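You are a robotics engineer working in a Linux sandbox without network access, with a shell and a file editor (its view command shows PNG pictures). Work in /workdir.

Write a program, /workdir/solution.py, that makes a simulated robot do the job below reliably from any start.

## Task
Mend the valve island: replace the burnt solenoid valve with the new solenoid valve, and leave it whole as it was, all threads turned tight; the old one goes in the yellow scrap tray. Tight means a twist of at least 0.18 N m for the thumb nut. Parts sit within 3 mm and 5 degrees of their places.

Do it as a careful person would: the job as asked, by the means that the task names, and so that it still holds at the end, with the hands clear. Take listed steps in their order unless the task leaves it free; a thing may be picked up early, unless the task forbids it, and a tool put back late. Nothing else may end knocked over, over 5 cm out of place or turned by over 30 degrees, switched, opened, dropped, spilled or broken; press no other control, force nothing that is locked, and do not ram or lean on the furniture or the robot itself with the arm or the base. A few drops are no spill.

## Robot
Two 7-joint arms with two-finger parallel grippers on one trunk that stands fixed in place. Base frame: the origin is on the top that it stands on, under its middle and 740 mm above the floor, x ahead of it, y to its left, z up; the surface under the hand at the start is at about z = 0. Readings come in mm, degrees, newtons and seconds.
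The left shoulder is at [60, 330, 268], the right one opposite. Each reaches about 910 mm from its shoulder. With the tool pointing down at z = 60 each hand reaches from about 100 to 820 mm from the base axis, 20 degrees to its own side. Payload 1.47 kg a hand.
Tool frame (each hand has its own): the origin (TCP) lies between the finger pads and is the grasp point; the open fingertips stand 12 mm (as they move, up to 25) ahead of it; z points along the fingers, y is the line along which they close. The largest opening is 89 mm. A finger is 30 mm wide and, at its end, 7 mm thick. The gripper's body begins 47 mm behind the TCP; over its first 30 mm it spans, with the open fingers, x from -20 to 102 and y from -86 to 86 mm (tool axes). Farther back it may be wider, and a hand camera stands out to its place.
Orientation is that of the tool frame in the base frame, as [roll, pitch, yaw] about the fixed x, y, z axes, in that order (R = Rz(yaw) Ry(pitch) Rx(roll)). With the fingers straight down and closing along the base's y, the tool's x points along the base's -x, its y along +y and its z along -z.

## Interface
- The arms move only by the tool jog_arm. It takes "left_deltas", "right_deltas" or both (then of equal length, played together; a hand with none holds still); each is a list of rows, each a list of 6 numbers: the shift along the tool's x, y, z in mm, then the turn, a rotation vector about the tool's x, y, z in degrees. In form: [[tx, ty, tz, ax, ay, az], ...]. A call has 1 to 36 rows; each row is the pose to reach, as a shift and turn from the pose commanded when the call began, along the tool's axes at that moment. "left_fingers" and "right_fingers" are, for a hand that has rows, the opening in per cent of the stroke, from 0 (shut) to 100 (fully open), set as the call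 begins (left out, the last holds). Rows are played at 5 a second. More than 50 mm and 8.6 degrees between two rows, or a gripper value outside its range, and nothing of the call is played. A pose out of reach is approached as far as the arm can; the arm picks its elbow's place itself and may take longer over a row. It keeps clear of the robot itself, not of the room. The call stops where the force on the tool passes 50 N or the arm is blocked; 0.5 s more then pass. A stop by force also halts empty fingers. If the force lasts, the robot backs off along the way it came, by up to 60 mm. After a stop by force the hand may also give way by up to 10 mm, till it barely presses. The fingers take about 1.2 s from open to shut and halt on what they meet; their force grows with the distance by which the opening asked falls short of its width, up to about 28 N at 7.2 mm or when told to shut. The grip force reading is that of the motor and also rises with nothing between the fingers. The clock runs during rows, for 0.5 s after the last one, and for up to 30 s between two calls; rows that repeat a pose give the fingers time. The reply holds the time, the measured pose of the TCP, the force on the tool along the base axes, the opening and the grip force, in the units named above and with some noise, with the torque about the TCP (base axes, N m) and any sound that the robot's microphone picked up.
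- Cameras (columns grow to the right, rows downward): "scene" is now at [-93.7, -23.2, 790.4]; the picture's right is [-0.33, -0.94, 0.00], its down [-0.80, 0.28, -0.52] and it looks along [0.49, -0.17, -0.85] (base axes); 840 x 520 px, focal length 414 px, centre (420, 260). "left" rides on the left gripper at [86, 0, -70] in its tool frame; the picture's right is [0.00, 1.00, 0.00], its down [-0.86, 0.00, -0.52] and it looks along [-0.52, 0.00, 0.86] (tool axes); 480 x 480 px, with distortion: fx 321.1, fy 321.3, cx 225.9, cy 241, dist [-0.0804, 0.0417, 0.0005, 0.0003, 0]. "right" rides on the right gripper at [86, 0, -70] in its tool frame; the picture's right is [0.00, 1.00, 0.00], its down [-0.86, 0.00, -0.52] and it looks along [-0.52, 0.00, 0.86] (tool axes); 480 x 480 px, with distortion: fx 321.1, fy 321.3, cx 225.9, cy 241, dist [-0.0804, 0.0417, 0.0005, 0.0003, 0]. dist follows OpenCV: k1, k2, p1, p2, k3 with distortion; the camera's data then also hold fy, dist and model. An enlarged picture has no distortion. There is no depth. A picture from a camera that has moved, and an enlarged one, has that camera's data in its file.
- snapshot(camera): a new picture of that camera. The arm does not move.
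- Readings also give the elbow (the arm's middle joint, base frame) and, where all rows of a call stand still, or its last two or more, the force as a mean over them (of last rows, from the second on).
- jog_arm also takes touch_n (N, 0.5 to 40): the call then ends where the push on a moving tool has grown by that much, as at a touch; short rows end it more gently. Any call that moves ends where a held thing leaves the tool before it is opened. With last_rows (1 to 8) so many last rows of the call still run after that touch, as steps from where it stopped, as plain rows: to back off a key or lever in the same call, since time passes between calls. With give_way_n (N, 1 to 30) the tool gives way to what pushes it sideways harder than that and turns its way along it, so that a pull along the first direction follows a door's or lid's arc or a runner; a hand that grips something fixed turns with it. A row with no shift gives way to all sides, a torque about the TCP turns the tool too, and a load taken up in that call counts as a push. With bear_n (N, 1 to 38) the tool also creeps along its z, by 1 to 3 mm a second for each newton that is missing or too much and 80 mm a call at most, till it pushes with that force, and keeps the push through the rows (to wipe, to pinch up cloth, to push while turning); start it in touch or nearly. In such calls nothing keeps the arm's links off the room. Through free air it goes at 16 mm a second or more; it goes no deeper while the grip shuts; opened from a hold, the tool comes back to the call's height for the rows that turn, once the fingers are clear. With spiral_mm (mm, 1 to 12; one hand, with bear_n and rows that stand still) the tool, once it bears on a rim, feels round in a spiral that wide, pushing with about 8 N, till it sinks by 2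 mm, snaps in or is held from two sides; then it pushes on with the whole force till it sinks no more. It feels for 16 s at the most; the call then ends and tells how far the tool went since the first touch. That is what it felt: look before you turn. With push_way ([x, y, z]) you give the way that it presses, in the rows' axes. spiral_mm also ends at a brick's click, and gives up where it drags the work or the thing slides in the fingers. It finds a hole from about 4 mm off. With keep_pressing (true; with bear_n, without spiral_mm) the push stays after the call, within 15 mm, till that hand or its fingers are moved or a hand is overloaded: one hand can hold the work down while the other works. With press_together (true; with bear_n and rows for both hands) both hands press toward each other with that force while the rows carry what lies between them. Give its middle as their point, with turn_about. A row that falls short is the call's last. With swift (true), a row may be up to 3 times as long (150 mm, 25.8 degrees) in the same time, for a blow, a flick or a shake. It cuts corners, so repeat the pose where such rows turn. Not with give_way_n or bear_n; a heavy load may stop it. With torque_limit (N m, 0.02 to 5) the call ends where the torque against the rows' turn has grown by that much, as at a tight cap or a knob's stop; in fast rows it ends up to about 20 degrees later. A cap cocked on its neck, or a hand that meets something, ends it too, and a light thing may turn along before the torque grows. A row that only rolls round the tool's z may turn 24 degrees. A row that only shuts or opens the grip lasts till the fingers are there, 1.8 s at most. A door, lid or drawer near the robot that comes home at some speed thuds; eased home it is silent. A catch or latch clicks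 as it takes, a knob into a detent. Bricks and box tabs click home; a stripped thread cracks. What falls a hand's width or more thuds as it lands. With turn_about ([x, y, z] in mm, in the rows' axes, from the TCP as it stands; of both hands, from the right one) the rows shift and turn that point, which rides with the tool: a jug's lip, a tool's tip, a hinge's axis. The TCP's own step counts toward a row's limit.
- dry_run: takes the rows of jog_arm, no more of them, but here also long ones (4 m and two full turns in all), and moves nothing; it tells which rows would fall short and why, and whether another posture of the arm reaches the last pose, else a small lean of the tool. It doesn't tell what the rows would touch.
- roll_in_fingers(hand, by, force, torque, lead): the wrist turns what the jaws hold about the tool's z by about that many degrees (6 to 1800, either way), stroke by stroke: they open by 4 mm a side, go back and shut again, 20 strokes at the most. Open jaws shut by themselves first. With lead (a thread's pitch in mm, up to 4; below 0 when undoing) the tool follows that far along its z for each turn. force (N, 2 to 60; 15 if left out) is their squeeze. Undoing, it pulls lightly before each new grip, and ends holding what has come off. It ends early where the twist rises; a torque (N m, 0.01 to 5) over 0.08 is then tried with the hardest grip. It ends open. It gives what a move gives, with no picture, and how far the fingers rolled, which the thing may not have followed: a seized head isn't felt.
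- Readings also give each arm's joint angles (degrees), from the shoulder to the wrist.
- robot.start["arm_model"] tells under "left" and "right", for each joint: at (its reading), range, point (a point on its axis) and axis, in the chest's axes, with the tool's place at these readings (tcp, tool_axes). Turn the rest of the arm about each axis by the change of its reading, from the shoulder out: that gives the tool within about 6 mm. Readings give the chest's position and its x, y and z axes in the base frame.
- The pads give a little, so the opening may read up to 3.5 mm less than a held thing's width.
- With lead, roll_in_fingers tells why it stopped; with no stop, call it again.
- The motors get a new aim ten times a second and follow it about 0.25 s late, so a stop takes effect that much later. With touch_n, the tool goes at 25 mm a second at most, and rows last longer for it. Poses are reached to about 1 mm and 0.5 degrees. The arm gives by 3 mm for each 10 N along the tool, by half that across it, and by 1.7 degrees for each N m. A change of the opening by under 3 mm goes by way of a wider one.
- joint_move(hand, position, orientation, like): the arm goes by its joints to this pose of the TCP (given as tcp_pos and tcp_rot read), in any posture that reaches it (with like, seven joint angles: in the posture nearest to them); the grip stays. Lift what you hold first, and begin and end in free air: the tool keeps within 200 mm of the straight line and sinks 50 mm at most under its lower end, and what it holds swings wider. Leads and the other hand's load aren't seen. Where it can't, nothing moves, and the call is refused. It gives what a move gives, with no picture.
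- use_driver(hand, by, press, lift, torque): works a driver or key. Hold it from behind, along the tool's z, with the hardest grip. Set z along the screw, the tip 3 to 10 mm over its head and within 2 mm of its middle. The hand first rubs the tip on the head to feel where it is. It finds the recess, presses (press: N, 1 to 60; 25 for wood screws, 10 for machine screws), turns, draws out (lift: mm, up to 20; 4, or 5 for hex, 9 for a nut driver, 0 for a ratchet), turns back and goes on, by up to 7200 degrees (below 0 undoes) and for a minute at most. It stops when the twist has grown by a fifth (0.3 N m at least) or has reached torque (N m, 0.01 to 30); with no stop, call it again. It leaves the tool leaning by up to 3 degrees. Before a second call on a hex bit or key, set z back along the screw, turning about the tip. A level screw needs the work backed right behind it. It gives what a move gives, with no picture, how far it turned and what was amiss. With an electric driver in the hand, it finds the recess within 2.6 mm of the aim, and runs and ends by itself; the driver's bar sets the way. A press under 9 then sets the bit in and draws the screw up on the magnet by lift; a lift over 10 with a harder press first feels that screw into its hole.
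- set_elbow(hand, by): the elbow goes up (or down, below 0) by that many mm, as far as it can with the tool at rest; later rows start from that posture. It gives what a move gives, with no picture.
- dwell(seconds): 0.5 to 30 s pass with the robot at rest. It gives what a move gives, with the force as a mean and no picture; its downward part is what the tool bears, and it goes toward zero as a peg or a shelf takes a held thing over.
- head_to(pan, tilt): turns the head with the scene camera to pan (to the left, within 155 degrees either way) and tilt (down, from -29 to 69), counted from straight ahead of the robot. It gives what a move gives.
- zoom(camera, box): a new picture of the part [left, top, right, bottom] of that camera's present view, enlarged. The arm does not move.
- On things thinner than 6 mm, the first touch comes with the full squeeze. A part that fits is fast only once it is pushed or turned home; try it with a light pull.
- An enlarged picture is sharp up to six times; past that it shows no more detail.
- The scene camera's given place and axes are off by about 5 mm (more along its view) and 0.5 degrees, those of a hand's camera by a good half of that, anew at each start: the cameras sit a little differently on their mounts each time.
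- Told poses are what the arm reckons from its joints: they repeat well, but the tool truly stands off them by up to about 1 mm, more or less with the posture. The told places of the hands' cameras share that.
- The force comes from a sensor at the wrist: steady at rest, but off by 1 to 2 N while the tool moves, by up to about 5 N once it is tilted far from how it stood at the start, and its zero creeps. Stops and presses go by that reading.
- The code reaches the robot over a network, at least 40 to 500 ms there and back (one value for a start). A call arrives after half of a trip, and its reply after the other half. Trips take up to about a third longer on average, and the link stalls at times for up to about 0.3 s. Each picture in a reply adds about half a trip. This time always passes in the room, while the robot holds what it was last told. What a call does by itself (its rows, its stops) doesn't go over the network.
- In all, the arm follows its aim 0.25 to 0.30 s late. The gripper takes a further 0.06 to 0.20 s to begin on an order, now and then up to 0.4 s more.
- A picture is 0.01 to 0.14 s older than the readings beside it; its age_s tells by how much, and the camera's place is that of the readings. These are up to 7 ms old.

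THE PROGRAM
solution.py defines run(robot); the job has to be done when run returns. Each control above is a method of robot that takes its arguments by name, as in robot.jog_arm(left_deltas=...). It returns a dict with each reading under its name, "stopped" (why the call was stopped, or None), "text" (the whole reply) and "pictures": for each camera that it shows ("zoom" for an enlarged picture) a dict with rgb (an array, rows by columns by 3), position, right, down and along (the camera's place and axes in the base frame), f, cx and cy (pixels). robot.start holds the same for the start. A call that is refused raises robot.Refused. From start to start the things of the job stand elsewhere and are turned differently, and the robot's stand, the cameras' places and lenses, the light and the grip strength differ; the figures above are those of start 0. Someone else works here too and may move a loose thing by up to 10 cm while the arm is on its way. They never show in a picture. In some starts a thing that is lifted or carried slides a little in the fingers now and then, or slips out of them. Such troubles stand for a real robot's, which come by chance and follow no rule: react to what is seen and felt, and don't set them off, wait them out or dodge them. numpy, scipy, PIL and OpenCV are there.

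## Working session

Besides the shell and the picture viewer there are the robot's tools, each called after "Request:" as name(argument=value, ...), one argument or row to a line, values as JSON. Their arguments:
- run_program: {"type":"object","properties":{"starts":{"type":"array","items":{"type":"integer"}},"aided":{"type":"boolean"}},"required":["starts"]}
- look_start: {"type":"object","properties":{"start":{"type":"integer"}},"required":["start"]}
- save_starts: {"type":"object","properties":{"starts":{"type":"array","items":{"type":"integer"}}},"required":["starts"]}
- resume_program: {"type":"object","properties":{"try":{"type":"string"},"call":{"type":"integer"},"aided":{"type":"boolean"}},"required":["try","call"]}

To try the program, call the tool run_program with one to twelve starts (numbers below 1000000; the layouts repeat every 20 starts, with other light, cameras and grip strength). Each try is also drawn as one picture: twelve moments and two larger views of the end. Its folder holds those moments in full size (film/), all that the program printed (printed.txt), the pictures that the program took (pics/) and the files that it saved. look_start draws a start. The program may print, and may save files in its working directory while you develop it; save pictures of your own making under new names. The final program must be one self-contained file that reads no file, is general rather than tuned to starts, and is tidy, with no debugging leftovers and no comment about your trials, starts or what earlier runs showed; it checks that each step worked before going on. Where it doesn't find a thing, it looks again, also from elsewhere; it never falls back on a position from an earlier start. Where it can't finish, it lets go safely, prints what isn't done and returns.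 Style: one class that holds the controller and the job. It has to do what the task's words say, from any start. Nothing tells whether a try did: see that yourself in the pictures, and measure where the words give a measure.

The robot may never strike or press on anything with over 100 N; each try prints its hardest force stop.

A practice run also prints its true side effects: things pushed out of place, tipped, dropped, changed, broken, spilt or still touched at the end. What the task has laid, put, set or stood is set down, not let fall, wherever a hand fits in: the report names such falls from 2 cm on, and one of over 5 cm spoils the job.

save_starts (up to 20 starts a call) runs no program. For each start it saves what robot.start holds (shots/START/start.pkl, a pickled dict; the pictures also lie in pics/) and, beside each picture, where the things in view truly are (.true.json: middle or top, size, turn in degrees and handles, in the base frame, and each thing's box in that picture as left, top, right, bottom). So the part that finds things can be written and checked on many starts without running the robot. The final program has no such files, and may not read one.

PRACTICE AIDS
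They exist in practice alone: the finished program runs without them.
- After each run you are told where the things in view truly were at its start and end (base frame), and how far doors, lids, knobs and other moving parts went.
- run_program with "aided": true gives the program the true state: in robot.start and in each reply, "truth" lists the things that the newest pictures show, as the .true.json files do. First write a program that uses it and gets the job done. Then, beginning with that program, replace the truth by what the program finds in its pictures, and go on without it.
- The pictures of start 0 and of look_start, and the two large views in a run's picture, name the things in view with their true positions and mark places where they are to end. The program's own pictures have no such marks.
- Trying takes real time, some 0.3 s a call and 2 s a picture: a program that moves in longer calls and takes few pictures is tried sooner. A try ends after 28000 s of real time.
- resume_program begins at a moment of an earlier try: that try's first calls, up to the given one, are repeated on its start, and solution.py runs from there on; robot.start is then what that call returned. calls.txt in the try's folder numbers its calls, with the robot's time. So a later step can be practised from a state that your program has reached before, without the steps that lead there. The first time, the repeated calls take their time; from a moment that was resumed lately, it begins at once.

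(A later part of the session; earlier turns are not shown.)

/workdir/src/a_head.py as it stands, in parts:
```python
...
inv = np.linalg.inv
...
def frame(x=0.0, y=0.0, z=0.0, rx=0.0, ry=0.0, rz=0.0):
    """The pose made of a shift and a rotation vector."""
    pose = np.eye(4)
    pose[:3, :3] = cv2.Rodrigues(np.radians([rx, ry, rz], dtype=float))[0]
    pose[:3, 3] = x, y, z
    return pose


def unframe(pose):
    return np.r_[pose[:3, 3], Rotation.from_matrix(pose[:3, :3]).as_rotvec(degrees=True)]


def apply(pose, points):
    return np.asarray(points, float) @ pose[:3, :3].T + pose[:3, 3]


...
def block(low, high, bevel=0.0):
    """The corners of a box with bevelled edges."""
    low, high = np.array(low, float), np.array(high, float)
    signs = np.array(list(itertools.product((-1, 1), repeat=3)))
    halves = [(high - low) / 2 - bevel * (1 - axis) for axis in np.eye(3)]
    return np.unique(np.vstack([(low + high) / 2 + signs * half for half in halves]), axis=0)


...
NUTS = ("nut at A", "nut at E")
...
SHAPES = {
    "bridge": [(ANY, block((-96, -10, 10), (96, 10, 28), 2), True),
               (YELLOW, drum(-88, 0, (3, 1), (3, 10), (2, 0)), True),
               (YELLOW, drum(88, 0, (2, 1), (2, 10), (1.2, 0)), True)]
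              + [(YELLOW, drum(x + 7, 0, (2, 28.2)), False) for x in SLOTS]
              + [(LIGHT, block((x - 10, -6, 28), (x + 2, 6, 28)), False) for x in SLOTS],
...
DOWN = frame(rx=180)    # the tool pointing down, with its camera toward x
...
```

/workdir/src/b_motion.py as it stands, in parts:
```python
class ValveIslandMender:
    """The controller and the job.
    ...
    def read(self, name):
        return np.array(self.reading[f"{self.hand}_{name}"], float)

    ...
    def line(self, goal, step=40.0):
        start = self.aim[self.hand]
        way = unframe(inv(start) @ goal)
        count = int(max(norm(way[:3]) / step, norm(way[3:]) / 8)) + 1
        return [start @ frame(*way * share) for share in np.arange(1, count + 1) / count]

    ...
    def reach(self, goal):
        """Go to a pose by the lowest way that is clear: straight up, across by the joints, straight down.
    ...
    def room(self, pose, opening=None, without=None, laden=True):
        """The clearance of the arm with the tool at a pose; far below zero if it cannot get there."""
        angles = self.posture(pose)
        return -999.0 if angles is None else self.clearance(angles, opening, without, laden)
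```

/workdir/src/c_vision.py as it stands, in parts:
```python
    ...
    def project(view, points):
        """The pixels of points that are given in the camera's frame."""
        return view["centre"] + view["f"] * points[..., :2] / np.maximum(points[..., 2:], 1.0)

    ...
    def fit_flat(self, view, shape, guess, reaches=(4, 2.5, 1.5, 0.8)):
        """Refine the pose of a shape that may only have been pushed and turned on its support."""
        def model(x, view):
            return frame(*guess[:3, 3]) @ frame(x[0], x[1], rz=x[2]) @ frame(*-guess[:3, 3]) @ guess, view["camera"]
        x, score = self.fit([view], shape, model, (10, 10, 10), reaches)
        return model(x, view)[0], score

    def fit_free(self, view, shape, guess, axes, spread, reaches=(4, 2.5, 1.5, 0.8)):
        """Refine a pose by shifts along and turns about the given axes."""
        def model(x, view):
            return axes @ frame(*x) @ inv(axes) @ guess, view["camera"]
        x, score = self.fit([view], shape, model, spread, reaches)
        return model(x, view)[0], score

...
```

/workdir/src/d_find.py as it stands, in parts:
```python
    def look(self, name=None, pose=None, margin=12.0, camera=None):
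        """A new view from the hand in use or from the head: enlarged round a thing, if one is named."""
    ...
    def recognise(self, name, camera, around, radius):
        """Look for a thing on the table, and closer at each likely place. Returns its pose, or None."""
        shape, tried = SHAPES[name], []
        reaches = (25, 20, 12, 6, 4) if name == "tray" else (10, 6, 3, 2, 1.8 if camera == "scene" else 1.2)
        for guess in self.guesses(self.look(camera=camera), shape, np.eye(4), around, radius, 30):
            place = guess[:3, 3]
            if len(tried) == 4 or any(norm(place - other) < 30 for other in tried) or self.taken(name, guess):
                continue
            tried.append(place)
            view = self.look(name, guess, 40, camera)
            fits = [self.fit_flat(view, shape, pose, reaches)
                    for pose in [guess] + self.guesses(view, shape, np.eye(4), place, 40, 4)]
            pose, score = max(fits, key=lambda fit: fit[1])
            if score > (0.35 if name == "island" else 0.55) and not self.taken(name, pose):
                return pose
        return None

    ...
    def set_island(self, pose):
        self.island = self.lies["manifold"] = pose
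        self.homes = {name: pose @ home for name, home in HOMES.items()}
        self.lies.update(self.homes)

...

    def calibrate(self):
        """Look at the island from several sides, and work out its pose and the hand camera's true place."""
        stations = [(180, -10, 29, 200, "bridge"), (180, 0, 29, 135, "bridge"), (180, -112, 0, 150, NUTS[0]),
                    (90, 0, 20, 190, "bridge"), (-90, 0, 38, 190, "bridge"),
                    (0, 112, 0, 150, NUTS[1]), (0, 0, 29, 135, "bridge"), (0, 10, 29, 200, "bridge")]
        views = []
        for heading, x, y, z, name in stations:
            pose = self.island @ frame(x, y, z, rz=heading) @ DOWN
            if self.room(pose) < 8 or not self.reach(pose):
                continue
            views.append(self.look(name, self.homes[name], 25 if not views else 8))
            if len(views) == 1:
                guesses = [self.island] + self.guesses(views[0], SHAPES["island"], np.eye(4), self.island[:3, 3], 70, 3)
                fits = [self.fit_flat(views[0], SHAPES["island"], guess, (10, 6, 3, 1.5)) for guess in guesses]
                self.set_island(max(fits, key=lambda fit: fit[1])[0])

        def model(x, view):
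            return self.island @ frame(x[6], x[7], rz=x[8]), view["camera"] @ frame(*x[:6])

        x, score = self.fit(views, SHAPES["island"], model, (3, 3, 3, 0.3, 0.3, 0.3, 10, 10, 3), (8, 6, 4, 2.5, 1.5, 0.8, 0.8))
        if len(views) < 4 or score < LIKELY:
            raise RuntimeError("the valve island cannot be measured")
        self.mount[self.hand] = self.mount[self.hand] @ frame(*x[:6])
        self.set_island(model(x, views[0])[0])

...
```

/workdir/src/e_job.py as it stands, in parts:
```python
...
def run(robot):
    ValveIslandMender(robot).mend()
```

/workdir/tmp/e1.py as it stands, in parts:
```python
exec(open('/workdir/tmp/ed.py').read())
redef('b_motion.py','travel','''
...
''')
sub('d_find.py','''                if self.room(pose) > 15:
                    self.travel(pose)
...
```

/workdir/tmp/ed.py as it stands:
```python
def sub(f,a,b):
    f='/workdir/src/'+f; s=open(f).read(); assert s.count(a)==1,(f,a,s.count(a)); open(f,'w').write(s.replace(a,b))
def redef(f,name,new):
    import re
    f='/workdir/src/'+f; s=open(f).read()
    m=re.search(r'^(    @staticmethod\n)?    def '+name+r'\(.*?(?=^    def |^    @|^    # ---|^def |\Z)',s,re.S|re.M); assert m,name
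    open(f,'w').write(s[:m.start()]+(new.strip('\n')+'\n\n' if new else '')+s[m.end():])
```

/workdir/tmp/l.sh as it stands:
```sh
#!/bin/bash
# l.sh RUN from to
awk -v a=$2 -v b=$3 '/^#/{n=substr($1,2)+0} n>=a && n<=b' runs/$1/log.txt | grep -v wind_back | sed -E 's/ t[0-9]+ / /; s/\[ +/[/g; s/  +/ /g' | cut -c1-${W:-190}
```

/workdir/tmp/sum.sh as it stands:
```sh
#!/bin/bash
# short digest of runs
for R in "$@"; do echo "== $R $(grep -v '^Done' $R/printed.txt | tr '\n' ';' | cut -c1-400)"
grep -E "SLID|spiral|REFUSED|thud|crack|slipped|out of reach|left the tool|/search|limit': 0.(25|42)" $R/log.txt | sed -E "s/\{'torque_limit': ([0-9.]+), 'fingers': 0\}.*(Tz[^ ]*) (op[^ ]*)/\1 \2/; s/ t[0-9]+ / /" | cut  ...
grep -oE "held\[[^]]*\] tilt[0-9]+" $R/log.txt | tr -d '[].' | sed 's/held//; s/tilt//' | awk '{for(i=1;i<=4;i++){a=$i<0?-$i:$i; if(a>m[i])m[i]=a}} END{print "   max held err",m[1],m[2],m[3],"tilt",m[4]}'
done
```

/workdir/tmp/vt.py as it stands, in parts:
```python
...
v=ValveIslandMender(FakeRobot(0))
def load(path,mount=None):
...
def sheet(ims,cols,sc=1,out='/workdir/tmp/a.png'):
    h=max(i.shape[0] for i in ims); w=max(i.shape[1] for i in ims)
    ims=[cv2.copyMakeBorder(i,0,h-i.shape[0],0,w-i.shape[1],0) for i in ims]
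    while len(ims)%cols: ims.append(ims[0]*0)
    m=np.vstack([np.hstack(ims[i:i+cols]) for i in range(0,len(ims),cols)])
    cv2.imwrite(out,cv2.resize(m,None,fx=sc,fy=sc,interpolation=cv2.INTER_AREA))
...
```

```bash
cd /workdir; W=150 tmp/sum.sh runs/022_start{10,13,14,15,16,19,47} | grep -v "twist"; W=170 tmp/l.sh 022_start17 1 41 | grep -vE "swing|look" | tail -32
```

```text
== runs/022_start10 
   max held err 2 2 1 tilt 
== runs/022_start13 
   max held err 2 1 1 tilt 1
== runs/022_start14 
   max held err 1 1 1 tilt 1
== runs/022_start15 
   max held err 1 1 1 tilt 2
== runs/022_start16 
   max held err 1 1 1 tilt 1
== runs/022_start19 
     regard bar SLID [ 0.57  0.    0.64 -0.    0.19  0.  ]
   max held err 2 1 2 tilt 1
== runs/022_start47 
#29 survey/search/recognise/look scene [0, 0, 840, 520]
#30 survey/search/recognise/look scene [435, 186, 535, 286]
   max held err 2 1 1 tilt 1
 flat island 0.93 d[0.7 0.7 0. 0. 0. 1.2] at [351.2 -106.2 0. ] h-44.8 t0.0 err[6.2 1.8 0. ]
 flat island 0.42 d[-0.2 1.4 0. 0. 0. -0.8] at [351.5 -106.2 0. ] h135.2 t0.0 err[6.5 1.8 -0. ]
 flat island 0.23 d[-9. -0.3 0. 0. 0. 0.1] at [343.6 -132. 0. ] h-29.9 t0.0 err[-1.4 -24. 0. ]
 flat island 0.21 d[3.1 0.8 0. 0. 0. -3.6] at [347. -106.9 0. ] h174.4 t0.0 err[2. 1.1 -0. ]
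 flat leaflet 0.85 d[-8.2 -3.5 -1.8 -0. 0.2 -0.3] at [42.2 175.2 0. ] h5.6 t27.0
 flat new valve 0.90 d[-0.4 3.1 0. 0. 0. 10. ] at [-184.5 20.6 -0. ] h-15.2 t0.0 err[3.1 3.8 -0.4]
 flat new valve 0.90 d[0.4 5. 0. 0. 0. -0. ] at [-184.5 20.6 0. ] h-15.2 t0.0 err[3.1 3.8 -0.4]
 flat new valve 0.39 d[-0.7 -4.7 0. 0. 0. -5.8] at [-184.7 20.4 0. ] h165.0 t0.0 err[2.9 3.5 -0.4]
 flat new valve 0.90 d[2.5 4.3 0. 0. 0. -26. ] at [-184.5 20.6 0. ] h-15.2 t0.0 err[3.1 3.8 -0.4]
 flat new valve 0.90 d[-1.9 4.6 0. 0. 0. 25.9] at [-184.5 20.6 0. ] h-15.2 t0.0 err[3.1 3.8 -0.4]
 flat tray 0.86 d[3.4 0.5 0. 0. 0. -40.7] at [299.9 22.1 -0. ] h-179.9 t0.0
 flat tray 0.86 d[1.7 0.2 0. 0. 0. -32.8] at [299.9 22.1 0. ] h-180.0 t0.0
 flat tray 0.86 d[0.9 1.5 0. 0. 0. 21.1] at [299.9 22.1 0. ] h180.0 t0.0
 flat tray 0.35 d[-0.9 -1.9 0. 0. 0. -28.1] at [299.3 22.6 0. ] h-77.3 t0.0
 flat tray 0.35 d[0.6 2.1 0. 0. 0. -20.2] at [299.2 22.5 0. ] h102.6 t0.0
 flat island 0.20 d[-1.8 -0.4 0. 0. 0. -0.1] at [-1.8 -0.4 0. ] h-0.1 t0.0 err[1.2 5.3 0. ]
 flat island 0.80 d[0. 0.6 0. 0. 0. 0.8] at [-1.5 -11.2 0. ] h-0.4 t0.0 err[1.6 -5.5 0. ]
 flat island 0.19 d[0.2 -0.8 0. 0. 0. -1. ] at [-1.7 -11. 0. ] h179.8 t0.0 err[1.4 -5.3 -0. ]
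 flat island 0.17 d[-2. 1.1 0. 0. 0. -0.3] at [52.7 46.1 0. ] h162.5 t0.0 err[55.8 51.8 0. ]
 mount [86.72 0.88 -70.34 -23.97 -23.83 87.77] island [341.3 -110.76 0. 0. 0. -45.27]
STEP 1 after call 27
#29 pull_out/grip_seated/close_on/move r {'fingers': 30.67} [0.1 28.9 142. ] h0.1 t0.1 F[0.1 0.3 0. ] Tz-0.01 op27.1 
#30 pull_out/grip_seated/close_on/feel r {'touch_n': 6} [-0.7 29.4 116.6] h-0.0 t0.1 F[0.1 -0.1 0.9] Tz-0.01 op27.1 STOP8 force 
#31 pull_out/grip_seated/close_on/move r [-0.4 28.3 141.4] h-0.0 t0.1 F[-0.1 0.2 0.2] Tz-0.01 op27.1 
#33 pull_out/grip_seated/close_on/move r {'fingers': 30.67} [-0.4 28.3 141.2] h0.1 t0.1 F[-0.2 0.1 0.3] Tz0.0 op27.1 
#34 pull_out/grip_seated/close_on/feel r {'touch_n': 6} [-0.1 29.8 116.2] h-0.0 t0.0 F[0.2 0.2 3. ] Tz-0.02 op27.1 STOP8 force 
#35 pull_out/grip_seated/close_on/move r [-0.6 28.6 140.9] h0.1 t0.1 F[0.1 0.4 0.3] Tz0.0 op27.1 
#37 pull_out/grip_seated/close_on/move r {'fingers': 30.67} [-0.5 28.7 140.8] h0.1 t0.1 F[0.1 0.4 0.1] Tz0.0 op27.1 
#38 pull_out/grip_seated/close_on/feel r {'touch_n': 6} [-0.3 30.6 116.1] h-0.0 t0.2 F[-0.1 -0.6 1.6] Tz-0.01 op27.1 STOP9 force 
#39 pull_out/grip_seated/close_on/move r [-0.6 30.4 141.1] h0.1 t0.2 F[-0.1 0.2 0.1] Tz0.0 op27.1 
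#40 let_go/fingers r {'fingers': 39.67} [-0.7 30.5 141.1] h0.1 t0.2 F[0.1 0.2 0. ] Tz0.0 op35.2 
#41 let_go r [-0.5 30.2 219.4] h-0.0 t0.3 F[-0.1 0.4 0.1] Tz0.0 op35.2 
```

```bash
cd /workdir && cat > tmp/e2.py <<'EOF'
exec(open('/workdir/tmp/ed.py').read())
redef('d_find.py','calibrate','''
    def inspect_island(self):
        """Views of the island from several sides, and those in which it was found with its pose there."""
        stations = [(180, -10, 29, 200, "bridge"), (180, 0, 29, 135, "bridge"), (180, -112, 0, 150, NUTS[0]),
                    (90, 0, 20, 190, "bridge"), (-90, 0, 38, 190, "bridge"),
                    (0, 112, 0, 150, NUTS[1]), (0, 0, 29, 135, "bridge"), (0, 10, 29, 200, "bridge")]
        views, sightings = [], []
        for heading, x, y, z, name in stations:
            station = self.island @ frame(x, y, z, rz=heading) @ DOWN
            if self.room(station) < 8 or not self.reach(station):
                continue
            views.append(self.look(name, self.homes[name], 16 if sightings else 30))
            if name == "bridge":
                guesses = [self.island] + self.guesses(views[-1], SHAPES["island"], np.eye(4), self.island[:3, 3], 70, 2)
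                pose, score = self.best_fit(views[-1], SHAPES["island"], guesses, (10, 6, 3, 1.5))
                if score > 0.6:
                    sightings.append((views[-1], pose))
                    self.set_island(frame(*(pose - self.island)[:3, 3] / len(sightings)) @ self.island
                                    if sightings[1:] else pose)
        return views, sightings

    def calibrate(self):
        """Work out the island's pose and the hand camera's true place from views of the island."""
        views, sightings = self.inspect_island()
        spread, spots = np.array([3, 3, 3, 0.3, 0.3, 0.3, 10, 10, 3]), block((-60, 0, 80), (60, 30, 90))

        def model(x, view):
            return self.island @ frame(x[6], x[7], rz=x[8]), view["camera"] @ frame(*x[:6])

        def pixels(view, pose, camera):
            return self.project(view, apply(inv(camera) @ pose, spots)).ravel() * 150 / view["f"]

        def misfit(x):
            return np.concatenate([pixels(view, *model(x, view)) - pixels(view, pose, view["camera"])
                                   for view, pose in sightings] + [x / spread])

        rough = least_squares(misfit, 0 * spread, loss="soft_l1").x
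        x, score = self.fit(views, SHAPES["island"], lambda x, view: model(x + rough, view), spread,
                            (4, 2.5, 1.5, 0.8, 0.8)) if len(sightings) > 2 else (0, 0)
        if score < 0.6:
            raise RuntimeError("the valve island cannot be measured")
        self.mount[self.hand] = self.mount[self.hand] @ frame(*(x + rough)[:6])
        self.set_island(model(x + rough, views[0])[0])
''')
sub('c_vision.py','''    def fit_free(self''','''    def best_fit(self, view, shape, guesses, reaches):
        return max((self.fit_flat(view, shape, guess, reaches) for guess in guesses), key=lambda fit: fit[1])

    def fit_free(self''')
sub('d_find.py','''            fits = [self.fit_flat(view, shape, pose, reaches)
                    for pose in [guess] + self.guesses(view, shape, np.eye(4), place, 40, 4)]
            pose, score = max(fits, key=lambda fit: fit[1])
''','''            pose, score = self.best_fit(view, shape, [guess] + self.guesses(view, shape, np.eye(4), place, 40, 4), reaches)
''')
EOF
python3 tmp/e2.py
cat > tmp/t12.py <<'EOF'
exec(open('/workdir/tmp/vt.py').read())
import re
from multiprocessing import Pool
def job(run):
    log=open(run+'/log.txt').read(); ns=[int(n) for n in re.findall(r'^#(\d+) survey/calibrate(?:/inspect_island)?/look',log,re.M)]
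    if len(ns)!=8: return f'{run} {len(ns)} views'
    vs=[load(f'{run}/v{n:03d}.pkl') for n in ns]
    v.set_island(vs[0][1]['island']); m0=vs[0][1]['mount']; v.mount['right']=m0; v.hand='right'
    it=iter(vs); v.look=lambda *a: next(it)[0]; v.room=lambda *a:99; v.reach=lambda *a:True
    sc=[]; F=ValveIslandMender.fit
    def fit(views,*a,**k):
        r=F(v,views,*a,**k)
        if len(views)>1: sc.append(round(r[1],2))
        return r
    v.fit=fit; B=ValveIslandMender.best_fit
    def bf(*a):
        r=B(v,*a); sc.append(round(r[1],2)); return r
    v.best_fit=bf
    t=time.time()
    try: v.calibrate()
    except RuntimeError as e: return f'{run} {e} {sc}'
    st=pickle.load(open(run+'/state1.pkl','rb'))
    return f"{run[9:]} {np.array(sc)} d_old {unframe(inv(st['island'])@v.island)[[0,1,5]]} mount{unframe(inv(m0)@v.mount['right']).round(1)} {time.time()-t:.1f}s"
with Pool(4,maxtasksperchild=1) as p:
    for r in p.map(job,sorted(glob.glob('runs/02[02]_start*')),1): print(r)
EOF
nproc; OMP_NUM_THREADS=1 python3 tmp/t12.py
```

```text
2
runs/020_start12 7 views
runs/020_start13 7 views
runs/020_start18 7 views
runs/020_start2 7 views
runs/020_start3 7 views
runs/020_start6 7 views
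runs/020_start7 7 views
runs/020_start9 7 views
runs/022_start10 7 views
runs/022_start13 7 views
runs/022_start14 7 views
runs/022_start15 7 views
runs/022_start16 7 views
runs/022_start17 7 views
runs/022_start19 7 views
runs/022_start27 7 views
runs/022_start29 7 views
runs/022_start33 7 views
runs/022_start47 7 views
runs/022_start9 7 views
runs/020_start12 7 views
runs/020_start13 7 views
runs/020_start18 7 views
runs/020_start2 7 views
runs/020_start3 7 views
runs/020_start6 7 views
runs/020_start7 7 views
runs/020_start9 7 views
runs/022_start10 7 views
runs/022_start13 7 views
runs/022_start14 7 views
runs/022_start15 7 views
runs/022_start16 7 views
runs/022_start17 7 views
runs/022_start19 7 views
runs/022_start27 7 views
runs/022_start29 7 views
runs/022_start33 7 views
runs/022_start47 7 views
runs/022_start9 7 views
```

```bash
cd /workdir && python3 - <<'EOF'
s=open('tmp/t12.py').read()
s=s.replace("if len(ns)!=8:","if len(ns)<6:")
s=s.replace("it=iter(vs); v.look=lambda *a: next(it)[0]; v.room=lambda *a:99;","q=list(vs); v.look=lambda *a: q.pop(0)[0]; v.room=lambda st:99 if q and abs(unframe(inv(st)@q[0][1]['tool'])).max()<25 else -9;")
s=s.replace("Pool(4","Pool(2")
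open('tmp/t12.py','w').write(s)
EOF
OMP_NUM_THREADS=1 python3 tmp/t12.py
```

```text
start12 [0.92 0.85 0.9  0.89 0.92 0.91] d_old [ 0.  0. -0.] mount[ 2.6  1.1 -0.8  0.   0.1 -0.1] 1.4s
start13 [0.81 0.81 0.88 0.83 0.89 0.88] d_old [0. 0. 0.] mount[ 2.2 -0.5  1.7  0.1 -0.2 -0.4] 1.5s
start18 [0.82 0.73 0.77 0.79 0.9  0.92] d_old [0.00031258 0.00029229 0.00043068] mount[ 0.2 -0.2  3.9 -0.3 -0.  -0.3] 1.3s
start2 [0.9  0.89 0.93 0.9  0.91 0.91] d_old [-6.67873331e-05 -3.78415471e-04  4.31702795e-04] mount[-1.9  1.3  0.8  0.2 -0.2  0.3] 1.3s
start3 [0.92 0.86 0.93 0.91 0.93 0.91] d_old [-2.43443411e-04 -8.52021107e-04 -3.66631608e-05] mount[ 2.1  0.6  0.8  0.1  0.2 -0.1] 1.4s
start6 [0.91 0.83 0.92 0.91 0.94 0.88] d_old [ 0.00056888  0.00055704 -0.0008271 ] mount[ 1.1 -1.7 -2.6  0.1  0.3  0.1] 1.3s
start7 [0.91 0.88 0.87 0.9  0.96 0.9 ] d_old [-6.90405307e-06 -2.74858051e-04 -2.46514279e-04] mount[0.5 0.8 1.8 0.  0.1 0.3] 1.4s
start9 [0.76 0.65 0.76 0.72 0.83 0.92] d_old [-4.94642704e-04  6.36073308e-04 -3.24360925e-05] mount[-0.6  2.5  4.7  0.2 -0.1  0.2] 1.3s
start10 [0.9  0.87 0.93 0.9  0.93 0.88] d_old [ 0.00033596 -0.00010407  0.0004545 ] mount[ 0.7  0.2 -0.3 -0.2  0.3  0.3] 2.0s
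start13 [0.83 0.79 0.89 0.8  0.9  0.88] d_old [-0.00052294  0.0006839   0.00014848] mount[ 0.8 -1.2  2.  -0.1  0.2 -0.3] 1.6s
start14 [0.9  0.87 0.94 0.88 0.92 0.91] d_old [-1.45857077e-04 -8.82594246e-05  9.02547747e-05] mount[-1.8 -4.1 -2.1 -0.1 -0.2  0.1] 1.2s
start15 [0.66 0.56 0.66 0.66 0.76 0.87] d_old [ 0.00067485 -0.00047922 -0.00050689] mount[ 0.1 -2.6  3.4 -0.  -0.6 -0.1] 1.4s
start16 [0.7  0.63 0.67 0.65 0.82 0.91] d_old [-0.00128583 -0.00051822 -0.00284782] mount[ 3.9 -2.7  3.2 -0.1 -0.2  0. ] 1.5s
start17 [0.8  0.82 0.91 0.82 0.88 0.89] d_old [0.13174537 4.57536443 0.10977686] mount[5.1 0.1 0.5 0.6 0.1 0.2] 1.4s
start19 [0.91 0.9  0.91 0.93 0.93 0.91] d_old [-4.09818270e-04  8.48919122e-05  5.60599768e-04] mount[ 3.6  3.3  1.2  0.1  0.1 -0.1] 1.2s
start27 [0.81 0.79 0.88 0.85 0.93 0.89] d_old [ 0.00206669  0.00016377 -0.00019083] mount[-1.2  1.5  1.9  0.4  0.7  0.1] 1.3s
start29 [0.86 0.79 0.9  0.86 0.93 0.91] d_old [-1.17465544e-05  1.03044755e-04  2.60477488e-04] mount[ 1.4 -2.3 -4.3  0.2 -0.1  0.2] 1.5s
start33 [0.71 0.64 0.72 0.68 0.77 0.89] d_old [ 0.00107844 -0.00047962 -0.00049284] mount[ 1.  -1.3  3.1  0.1 -0.2  0.1] 1.5s
start47 [0.91 0.88 0.91 0.88 0.94 0.9 ] d_old [ 0.00072243 -0.00035779  0.00034142] mount[ 1.6 -3.3 -1.7  0.   0.  -0.1] 1.4s
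start9 [0.74 0.66 0.78 0.73 0.83 0.92] d_old [-5.04765874e-05 -2.53808615e-04  2.28508155e-05] mount[-0.3  2.2  4.7  0.1 -0.1  0.2] 1.3s
```

```bash
cd /workdir && sed -i 's/                if score > 0.6:/                if score > LIKELY:/; s/        if score < 0.6:/        if score < 0.7:/' src/d_find.py && for R in 022_start27 022_start33; do echo == $R; grep -nE "SLID|left the tool|thud" runs/$R/log.txt | cut -c1-230;  grep -E "held\[" runs/$R/log.txt | awk '{s=$0; sub(/.*held\[/,"",s); sub(/\].*/,"",s); n=split(s,a," "); m=0; for(i=1;i<=n;i++){x=a[i]+0; if(x<0)x=-x; if(x>m)m=x}; if(m>2) print}' | cut -c1-170; done; W=200 tmp/l.sh 022_start27 222 240 | grep -vE "^ (flat|free)"
```

```text
== 022_start27
190:     regard bar SLID [ 0.42 -0.    1.22  0.    0.16  0.  ]
221:     regard burnt valve SLID [ 0.24 -0.    0.07 -0.    1.14  0.  ]
353:#234 t488 screw_on/enter/travel/reach/move r  [190.3  -1.6 135.9] h5.5 t0.1 F[ 0.2 -1.2 -0.2] Tz0.01 op19.6 held[-23.   9.  79.] tilt112 heard: thud
#234 t488 screw_on/enter/travel/reach/move r  [190.3  -1.6 135.9] h5.5 t0.1 F[ 0.2 -1.2 -0.2] Tz0.01 op19.6 held[-23.   9.  79.] tilt112 heard: thud
== 022_start33
258:     regard new valve SLID [-0.    0.    6.3  -0.   -0.39 -0.  ]
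#168 t325 plug_in/enter/travel/reach/swing r  [ 31.6  12.7 136.1] h179.8 t0.1 F[-0.6  0.2 -1.3] Tz-0.01 op55.9 held[ 0. -1.  7.] tilt0 
#243 t488 pick/move r  [190.5   0.9  58.7] h-3.9 t0.0 F[-0.7  0.1 -0.8] Tz-0.02 op17.8 held[ -1. -31.  20.] tilt122 
#255 t502 pick/move r  [195.3  40.   58.1] h-9.9 t0.2 F[-1.   0.3 -1.2] Tz-0.01 op24.8 held[-3.  0. -1.] tilt180 
#256 t504 screw_on/enter/travel/reach/move r  [195.6  39.8 115.1] h-9.9 t0.2 F[-0.9  0.4 -1. ] Tz-0.01 op24.8 held[-4.  0. -1.] tilt180 
#257 t508 screw_on/enter/travel/reach/swing r  [112.7   0.  129.5] h172.5 t0.2 F[-1.   0.7 -1. ] Tz-0.01 op24.8 held[-3. -1. -0.] tilt180 
#259 t510 screw_on/enter/move r  [112.6  -0.  129.4] h172.4 t0.2 F[-0.8  0.6 -0.9] Tz-0.01 op24.8 held[-3. -1. -0.] tilt180 
#260 t511 screw_on/enter/feel r {'touch_n': 5} [112.3  -0.2 113.9] h172.4 t0.2 F[-0.8  0.3 -0.8] Tz-0.01 op24.8 held[-3. -0.  0.] tilt180 
#261 t513 screw_on/enter/feel r {'touch_n': 4} [112.9   0.4 111.9] h172.4 t0.2 F[-0.8  0.3  0. ] Tz-0.01 op24.1 held[-3. -1. -1.] tilt178 STOP3 force 
#262 t514 screw_on/enter/feel r {'touch_n': 6} [112.5   0.1 111.9] h172.4 t0.2 F[-0.8  0.1  0.3] Tz-0.01 op24.1 held[-3. -1. -1.] tilt178 STOP3 force 
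#264 t516 screw_on/enter/travel/reach/swing r  [112.4  -0.5 135.4] h172.4 t0.2 F[-1.   0.6 -0.5] Tz-0.01 op24.1 held[-3.  0. -0.] tilt178 
#265 t517 screw_on/enter/travel/reach/move r  [113.   -0.2 129.6] h172.4 t0.2 F[-1.   0.3 -0.7] Tz-0.01 op24.1 held[-3. -0. -0.] tilt178 
#267 t519 screw_on/enter/move r  [113.   -0.2 129.6] h172.4 t0.2 F[-1.   0.3 -0.9] Tz-0.01 op24.1 held[-3. -0. -0.] tilt178 
#268 t520 screw_on/enter/feel r {'touch_n': 5} [112.3  -0.2 113.7] h172.4 t0.2 F[-0.8  0.3 -0.6] Tz-0.01 op24.1 held[-3. -0. -1.] tilt178 
#269 t522 screw_on/enter/feel r {'touch_n': 4} [112.9   0.3 111.9] h172.4 t0.2 F[-1.   0.1  0.2] Tz-0.01 op24.1 held[-3. -1. -1.] tilt178 STOP4 force 
#270 t529 screw_on/enter r {'bear_n': 8, 'spiral_mm': 3} [108.6   0.5  96.9] h172.3 t1.2 F[-1.1  0.3  0.2] Tz-0.01 op24.1 held[-3. -0. -1.] tilt180 the right tool went si
#271 t531 screw_on/enter/feel r {'touch_n': 6} [108.9   0.3 100.4] h172.3 t1.2 F[-0.7  0.4 -0.5] Tz-0.01 op24.1 held[-3. -0. -0.] tilt180 
#223 screw_on/twist r {'torque_limit': 0.42, 'fingers': 0} [-112.2 -0. 97.3] h-106.0 t0.0 F[0.2 -1.2 -0.1] Tz-0.06 op24.4 STOP6 torque yaw [8.0] grip 28.1
STEP 10 after call 224
#225 pick/approach/reach/swing r [190.5 -1.7 114.8] h0.2 t0.2 F[0.1 -1. -0.1] Tz0.0 op32.3 
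#226 pick/approach/reach/move r [189.9 -1.9 88.5] h0.3 t0.3 F[-0.2 -1. -0.4] Tz0.0 op32.3 
 grasp nut at E right (0, 0, 25, True)
#227 pick/look right [150, 162, 293, 305]
#228 pick/close_on/move r {'fingers': 44.0} [189.9 -1.9 88.6] h5.5 t0.2 F[-0.1 -0.7 -0.2] Tz0.01 op39.2 
#229 pick/close_on/feel r {'touch_n': 6} [189.8 -1.5 32.9] h5.5 t0.2 F[0.3 -0.8 0. ] Tz0.01 op39.2 
#230 pick/close_on/fingers r {'fingers': 0} [189.8 -1.5 33.1] h5.5 t0.2 F[0.5 -1. 0.2] Tz0.01 op24.8 
#231 pick/close_on/hold/look right [150, 231, 296, 377]
 hold nut at E grip[0.11 0. 33.1 ] slide 0.13
#232 pick/regard/look right [150, 231, 296, 377]
 regard nut at E still
#233 pick/move r [189.8 -2.1 58.6] h5.5 t0.3 F[0.2 -1. -0.6] Tz0.01 op24.8 held[-0. -0. -0.] tilt0 
#234 screw_on/enter/travel/reach/move r [190.3 -1.6 135.9] h5.5 t0.1 F[0.2 -1.2 -0.2] Tz0.01 op19.6 held[-23. 9. 79.] tilt112 heard: thud
#235 move r {'fingers': 99.56} [189.9 -2.2 165.1] h5.5 t0.2 F[0.4 -1.1 -0.4] Tz0.01 op49.6 
#236 search/viewpoints/reach/swing r [179.4 -40.1 226.6] h75.3 t10.2 F[0.2 -1.3 0. ] Tz0.02 op88.3 
#237 search/recognise/look right [0, 0, 480, 480]
#238 search/recognise/look right [66, 175, 175, 284]
#239 let_go/fingers r {'fingers': 99.56} [179.5 -39.9 226.7] h75.2 t10.2 F[0.1 -1.2 -0.1] Tz0.02 op88.3 
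#240 let_go r [179.5 -39.9 226.7] h75.2 t10.2 F[-0. -1.5 -0.1] Tz0.02 op88.3 
```

```bash
cd /workdir && W=180 tmp/l.sh 022_start33 248 275 | awk '/^ (flat|free)/{k++; if(k>2) next} /^#/{k=0} {print}'; grep -E "bridge" runs/022_start27/log.txt | grep -v free | head; W=180 tmp/l.sh 022_start27 33 47 | grep -vE "^ (flat|free)"
```

```text
#248 pick/approach/reach/swing r [194. 40.7 87.7] h-13.1 t0.2 F[-0.8 0.4 -0.3] Tz0.0 op88.4 
 grasp nut at E right (90, 0, 25, True)
#249 pick/look right [153, 166, 297, 311]
 flat nut at A 0.73 d[0.5 1.7 0. 0. 0. 3.3] at [195.5 39.7 0. ] h-99.7 t0.0 err[3.5 0.1 -0.5]
#250 pick/close_on/move r {'fingers': 44.0} [195.4 40.1 87.5] h-9.9 t0.2 F[-0.8 0.4 -0.5] Tz-0.01 op46.6 
#251 pick/close_on/feel r {'touch_n': 6} [194.9 39.9 33.1] h-9.9 t0.2 F[-0.8 0.2 -0.4] Tz-0.01 op39.2 
#252 pick/close_on/fingers r {'fingers': 0} [194.9 39.9 33.2] h-9.9 t0.2 F[-0.9 0.4 -0.2] Tz-0.01 op24.8 
#253 pick/close_on/hold/look right [150, 237, 297, 384]
 free nut at A 0.58 d[0. -1. -1.9 0.4 0. -0. ] at [194.5 40. -1.9] h-99.9 t0.5 err[2.5 0.4 -2.4]
 hold nut at E grip[0.49 0. 33.2 ] slide 0.54
#254 pick/regard/look right [150, 237, 297, 384]
 free nut at A 0.58 d[0.1 -1. -1.3 0.1 0. -0. ] at [193.6 40.2 -3.1] h-99.9 t0.6 err[1.5 0.5 -3.6]
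 free nut at A 0.61 d[0.1 -3. -2.9 -3.1 0. -0. ] at [191.6 40.5 -4.8] h-99.9 t2.6 err[-0. 0.8 -5.3]
 regard nut at E still
#255 pick/move r [195.3 40. 58.1] h-9.9 t0.2 F[-1. 0.3 -1.2] Tz-0.01 op24.8 held[-3. 0. -1.] tilt180 
#256 screw_on/enter/travel/reach/move r [195.6 39.8 115.1] h-9.9 t0.2 F[-0.9 0.4 -1. ] Tz-0.01 op24.8 held[-4. 0. -1.] tilt180 
#257 screw_on/enter/travel/reach/swing r [112.7 0. 129.5] h172.5 t0.2 F[-1. 0.7 -1. ] Tz-0.01 op24.8 held[-3. -1. -0.] tilt180 
#258 screw_on/enter/regard/look right [150, 237, 297, 384]
 free nut at A 0.48 d[0.1 -1.1 -1.3 0.7 -0. -0. ] at [114.1 0. 93.1] h82.5 t1.2 err[-0.7 0.8 -3.4]
 free nut at A 0.50 d[0.1 -2.2 -2.8 1. 0. -0. ] at [115.2 -0.1 91.6] h82.5 t1.5 err[0.5 0.6 -4.9]
 regard nut at E still
#259 screw_on/enter/move r [112.6 -0. 129.4] h172.4 t0.2 F[-0.8 0.6 -0.9] Tz-0.01 op24.8 held[-3. -1. -0.] tilt180 
#260 screw_on/enter/feel r {'touch_n': 5} [112.3 -0.2 113.9] h172.4 t0.2 F[-0.8 0.3 -0.8] Tz-0.01 op24.8 held[-3. -0. 0.] tilt180 
#261 screw_on/enter/feel r {'touch_n': 4} [112.9 0.4 111.9] h172.4 t0.2 F[-0.8 0.3 0. ] Tz-0.01 op24.1 held[-3. -1. -1.] tilt178 STOP3 force 
#262 screw_on/enter/feel r {'touch_n': 6} [112.5 0.1 111.9] h172.4 t0.2 F[-0.8 0.1 0.3] Tz-0.01 op24.1 held[-3. -1. -1.] tilt178 STOP3 force 
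#263 screw_on/enter/travel/reach/move r [112.5 -0.6 134.4] h172.4 t0.2 F[-1.4 0.4 -0.9] Tz-0.02 op24.1 held[-2. -1. -0.] tilt178 
#264 screw_on/enter/travel/reach/swing r [112.4 -0.5 135.4] h172.4 t0.2 F[-1. 0.6 -0.5] Tz-0.01 op24.1 held[-3. 0. -0.] tilt178 
#265 screw_on/enter/travel/reach/move r [113. -0.2 129.6] h172.4 t0.2 F[-1. 0.3 -0.7] Tz-0.01 op24.1 held[-3. -0. -0.] tilt178 
#266 screw_on/enter/regard/look right [150, 237, 297, 384]
 free nut at A 0.46 d[0.1 -1.1 -1.2 0.5 -0. 0. ] at [114.4 -0.2 93.4] h82.4 t1.0 err[-0.4 0.5 -3.1]
 free nut at A 0.51 d[0.1 -1.9 -2.7 2.4 -0. 0. ] at [115.2 -0.4 91.8] h82.4 t2.9 err[0.6 0.4 -4.7]
 regard nut at E still
#267 screw_on/enter/move r [113. -0.2 129.6] h172.4 t0.2 F[-1. 0.3 -0.9] Tz-0.01 op24.1 held[-3. -0. -0.] tilt178 
#268 screw_on/enter/feel r {'touch_n': 5} [112.3 -0.2 113.7] h172.4 t0.2 F[-0.8 0.3 -0.6] Tz-0.01 op24.1 held[-3. -0. -1.] tilt178 
#269 screw_on/enter/feel r {'touch_n': 4} [112.9 0.3 111.9] h172.4 t0.2 F[-1. 0.1 0.2] Tz-0.01 op24.1 held[-3. -1. -1.] tilt178 STOP4 force 
#270 screw_on/enter r {'bear_n': 8, 'spiral_mm': 3} [108.6 0.5 96.9] h172.3 t1.2 F[-1.1 0.3 0.2] Tz-0.01 op24.1 held[-3. -0. -1.] tilt180 the right tool went since the first touch:
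#271 screw_on/enter/feel r {'touch_n': 6} [108.9 0.3 100.4] h172.3 t1.2 F[-0.7 0.4 -0.5] Tz-0.01 op24.1 held[-3. -0. -0.] tilt180 
#273 screw_on/twist r {'torque_limit': 0.1, 'fingers': 0} [112.6 0.3 102.7] h-79.9 t0.2 F[0.1 -0.7 6.3] Tz0.01 op13.7 yaw [-56.0] grip 28.3
#274 let_go/fingers r {'fingers': 24.78} [112.4 -0.1 102.5] h-80.1 t0.1 F[-1. 0.4 -0.4] Tz-0.01 op22.6 
#275 let_go r [111.5 -0.5 219.9] h-79.6 t0.4 F[-0.8 0.4 -0.5] Tz-0.01 op22.6 
     hold bridge grip[ 0.15  0.   42.6 ] slide 0.11
     regard bridge still
     regard bridge still
#33 pull_out/grip_seated/close_on/feel r {'touch_n': 6} [0.3 28.9 106.6] h-179.9 t0.2 F[-0.4 -0.4 -0.4] Tz0.0 op26.7 
#34 pull_out/grip_seated/close_on/fingers r {'fingers': 0} [0.3 28.9 106.6] h-179.9 t0.2 F[-0.1 -0.1 -0.2] Tz-0.02 op20.0 
#35 pull_out/grip_seated/close_on/hold/look right [0, 0, 480, 480]
 hold bridge grip[0.15 0. 42.6 ] slide 0.11
#36 pull_out/feel r {'touch_n': 35} [-0.4 29.3 128.9] h180.0 t0.1 F[-0. -0.2 -1. ] Tz0.0 op20.0 held[1. 0. -1.] tilt0 heard: pop
#37 pull_out/move r [0.1 29.1 142.3] h180.0 t0.1 F[-0.1 -0.3 -0.9] Tz0.0 op20.0 held[0. 0. -0.] tilt0 
#38 pull_out/regard/look right [0, 0, 480, 480]
 regard bridge still
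#39 put_aside/set_down/reach/swing r [49.4 -80.9 115.3] h179.9 t0.1 F[-0. -0.2 -1.2] Tz0.0 op20.0 held[1. 0. -0.] tilt0 
#40 put_aside/set_down/reach/move r [49.4 -80.4 63.3] h180.0 t0.1 F[-0.4 0.1 -1. ] Tz0.0 op20.0 held[-0. 1. -0.] tilt0 
#41 put_aside/set_down/regard/look right [0, 0, 480, 480]
 regard bridge still
#42 put_aside/set_down/move r [49.5 -80.5 56.3] h180.0 t0.4 F[-0.6 -0.6 -0.9] Tz0.01 op20.0 held[-0. 1. -0.] tilt0 
#43 put_aside/set_down/feel r {'touch_n': 3} [49.5 -80.1 42.3] h180.0 t0.3 F[-0.2 -0.4 0.2] Tz0.0 op20.0 held[-0. 0. -0.] tilt0 STOP9 force 
#44 put_aside/set_down/release/fingers r {'fingers': 36.22} [49.5 -80.2 42.2] h180.0 t0.3 F[-0.1 -0.5 0. ] Tz0.0 op32.1 
#45 put_aside/set_down/release/move r [49.5 -80.4 97.3] h180.0 t0.4 F[-0.5 -0.4 -0.3] Tz0.0 op32.1 
STEP 2 after call 45
#46 unscrew/grip_seated/travel/reach/swing r [-112.1 0.7 131.7] h7.6 t0.2 F[-0.5 -0.3 -0.4] Tz0.0 op32.1 
#47 unscrew/grip_seated/close_on/move r {'fingers': 36.22} [-111.9 0.7 131.8] h7.7 t0.2 F[-0.3 -0.1 -0.2] Tz0.0 op32.1 
```

```bash
cd /workdir
python3 - <<'EOF'
exec(open('/workdir/tmp/vt.py').read())
ims=[]
for f in ('022_start27/v237','022_start27/v238','022_start33/v246','022_start33/v249','022_start33/v253'):
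    p=pickle.load(open(f'runs/{f}.pkl','rb')); ims.append(cv2.imdecode(p['rgb'],1)[:,:,::-1].copy())
import re
log=open('runs/022_start27/log.txt').read()
n=re.findall(r'^#(\d+) scrap/set_down/regard/look',log,re.M)[0]
p=pickle.load(open(f'runs/022_start27/v{int(n):03d}.pkl','rb')); ims.append(cv2.imdecode(p['rgb'],1)[:,:,::-1].copy())
sheet(ims,3,0.9)
for f in sorted(glob.glob('runs/022_start27/v*.pkl')):
    p=pickle.load(open(f,'rb')); t=[(t['centre'],t['tilt']) for t in p['truth'] or [] if t['name']=='contact bridge']
    if t and t[0][0][2]<50: print(f[-7:-4],t[0],end='; ')
EOF
```

```text
041 ([288.0, -270.0, 35.0], 0); 050 ([288.0, -270.0, 14.0], 0); 071 ([288.0, -270.0, 14.0], 0); 075 ([288.0, -270.0, 14.0], 0); 085 ([288.0, -270.0, 14.0], 0); 104 ([288.0, -270.0, 14.0], 0); 108 ([288.0, -270.0, 14.0], 0); 118 ([288.0, -270.0, 14.0], 0); 121 ([288.0, -270.0, 14.0], 0); 124 ([288.0, -270.0, 14.0], 0); 130 ([288.0, -270.0, 14.0], 0); 136 ([288.0, -270.0, 14.0], 0); 139 ([288.0, -270.0, 14.0], 0); 141 ([288.0, -270.0, 14.0], 0); 143 ([288.0, -270.0, 14.0], 0); 151 ([288.0, -270.0, 14.0], 0); 155 ([288.0, -270.0, 14.0], 0); 156 ([288.0, -270.0, 14.0], 0); 160 ([288.0, -270.0, 14.0], 0); 171 ([288.0, -270.0, 14.0], 0); 175 ([288.0, -270.0, 14.0], 0); 176 ([288.0, -270.0, 14.0], 0); 180 ([288.0, -270.0, 14.0], 0); 188 ([288.0, -270.0, 14.0], 0); 192 ([288.0, -270.0, 14.0], 0); 193 ([288.0, -270.0, 14.0], 0); 197 ([288.0, -270.0, 14.0], 0); 227 ([288.0, -270.0, 14.0], 0); 231 ([288.0, -270.0, 14.0], 0); 232 ([288.0, -270.0, 14.0], 0); 237 ([267.0, -269.0, 10.0], 90); 238 ([267.0, -269.0, 10.0], 90); 
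```

View /workdir/tmp/a.png

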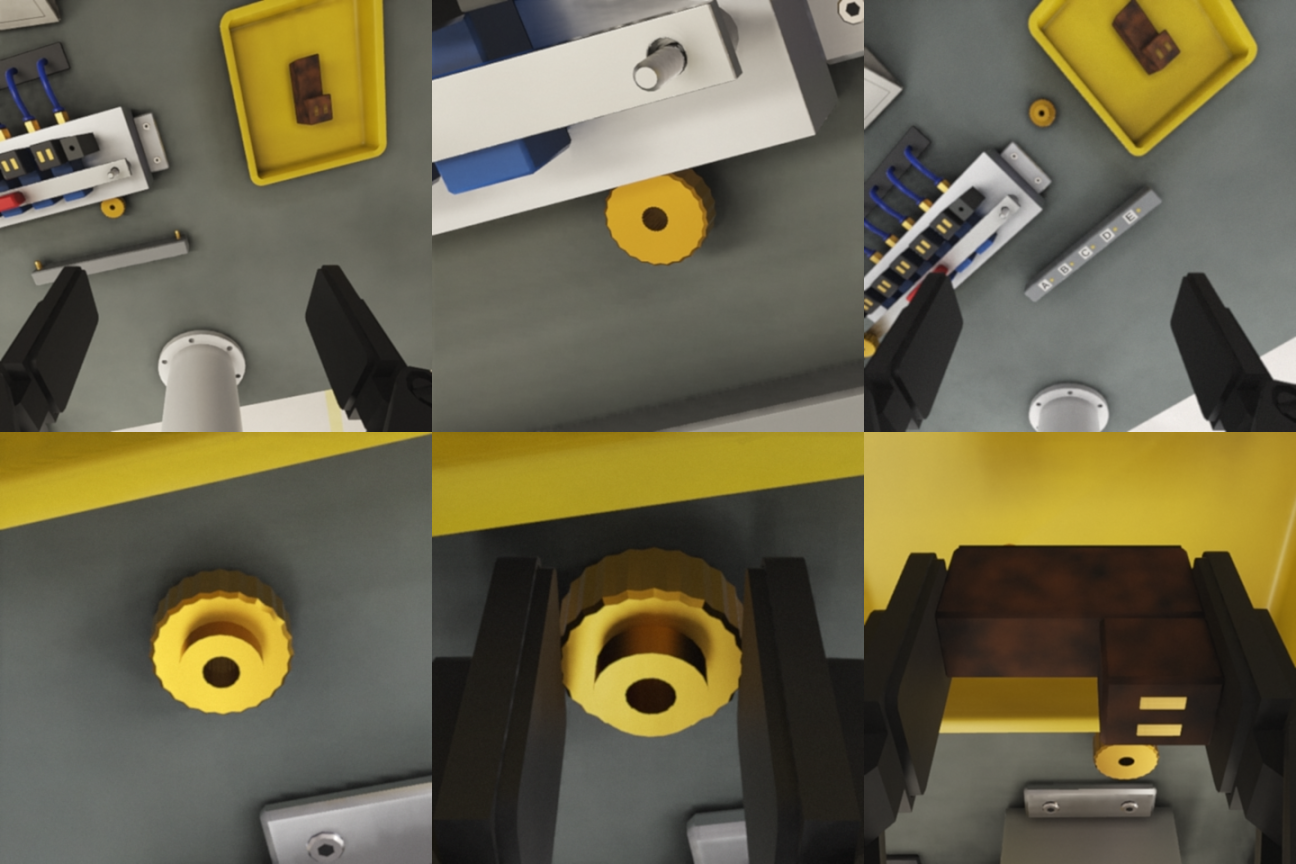

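```bash
cd /workdir && python3 - <<'EOF'
exec(open('/workdir/tmp/vt.py').read())
def boxes(w,isl,bs,im,off,sc):
    for lo,hi in bs:
        c=np.array(list(itertools.product(*zip(lo,hi))),float); px=(v.project(w,apply(inv(w['camera'])@isl,c))-off)*sc
        for i in range(8):
            for j in (1,2,4):
                if not i&j: cv2.line(im,tuple((px[i]*16).astype(int)),tuple((px[i|j]*16).astype(int)),(0,0,255),1,cv2.LINE_AA,4)
bs=[((-130,-26,0),(130,54,34)),((130,-11,0),(150,39,5)),((81,20,34),(95,38,74)),((109,-3,34),(115,3,78)),((106,-6,34),(118,6,58)),((-80,54,10),(80,75,28)),((-85,100,0),(85,125,4))]
ims=[]
for f,box in (('022_start27/v237',(0,40,220,260)),('022_start33/v246',(0,130,230,360))):
    w,p=load(f'runs/{f}.pkl'); sc=640/(box[2]-box[0]); im=cv2.resize(p['rgb'][box[1]:box[3],box[0]:box[2],::-1],(640,640),interpolation=cv2.INTER_CUBIC)
    boxes(w,p['island'],bs,im,np.array(box[:2])-0.5,sc); ims.append(im)
sheet(ims,2)
EOF
```

```text
(no output)
```

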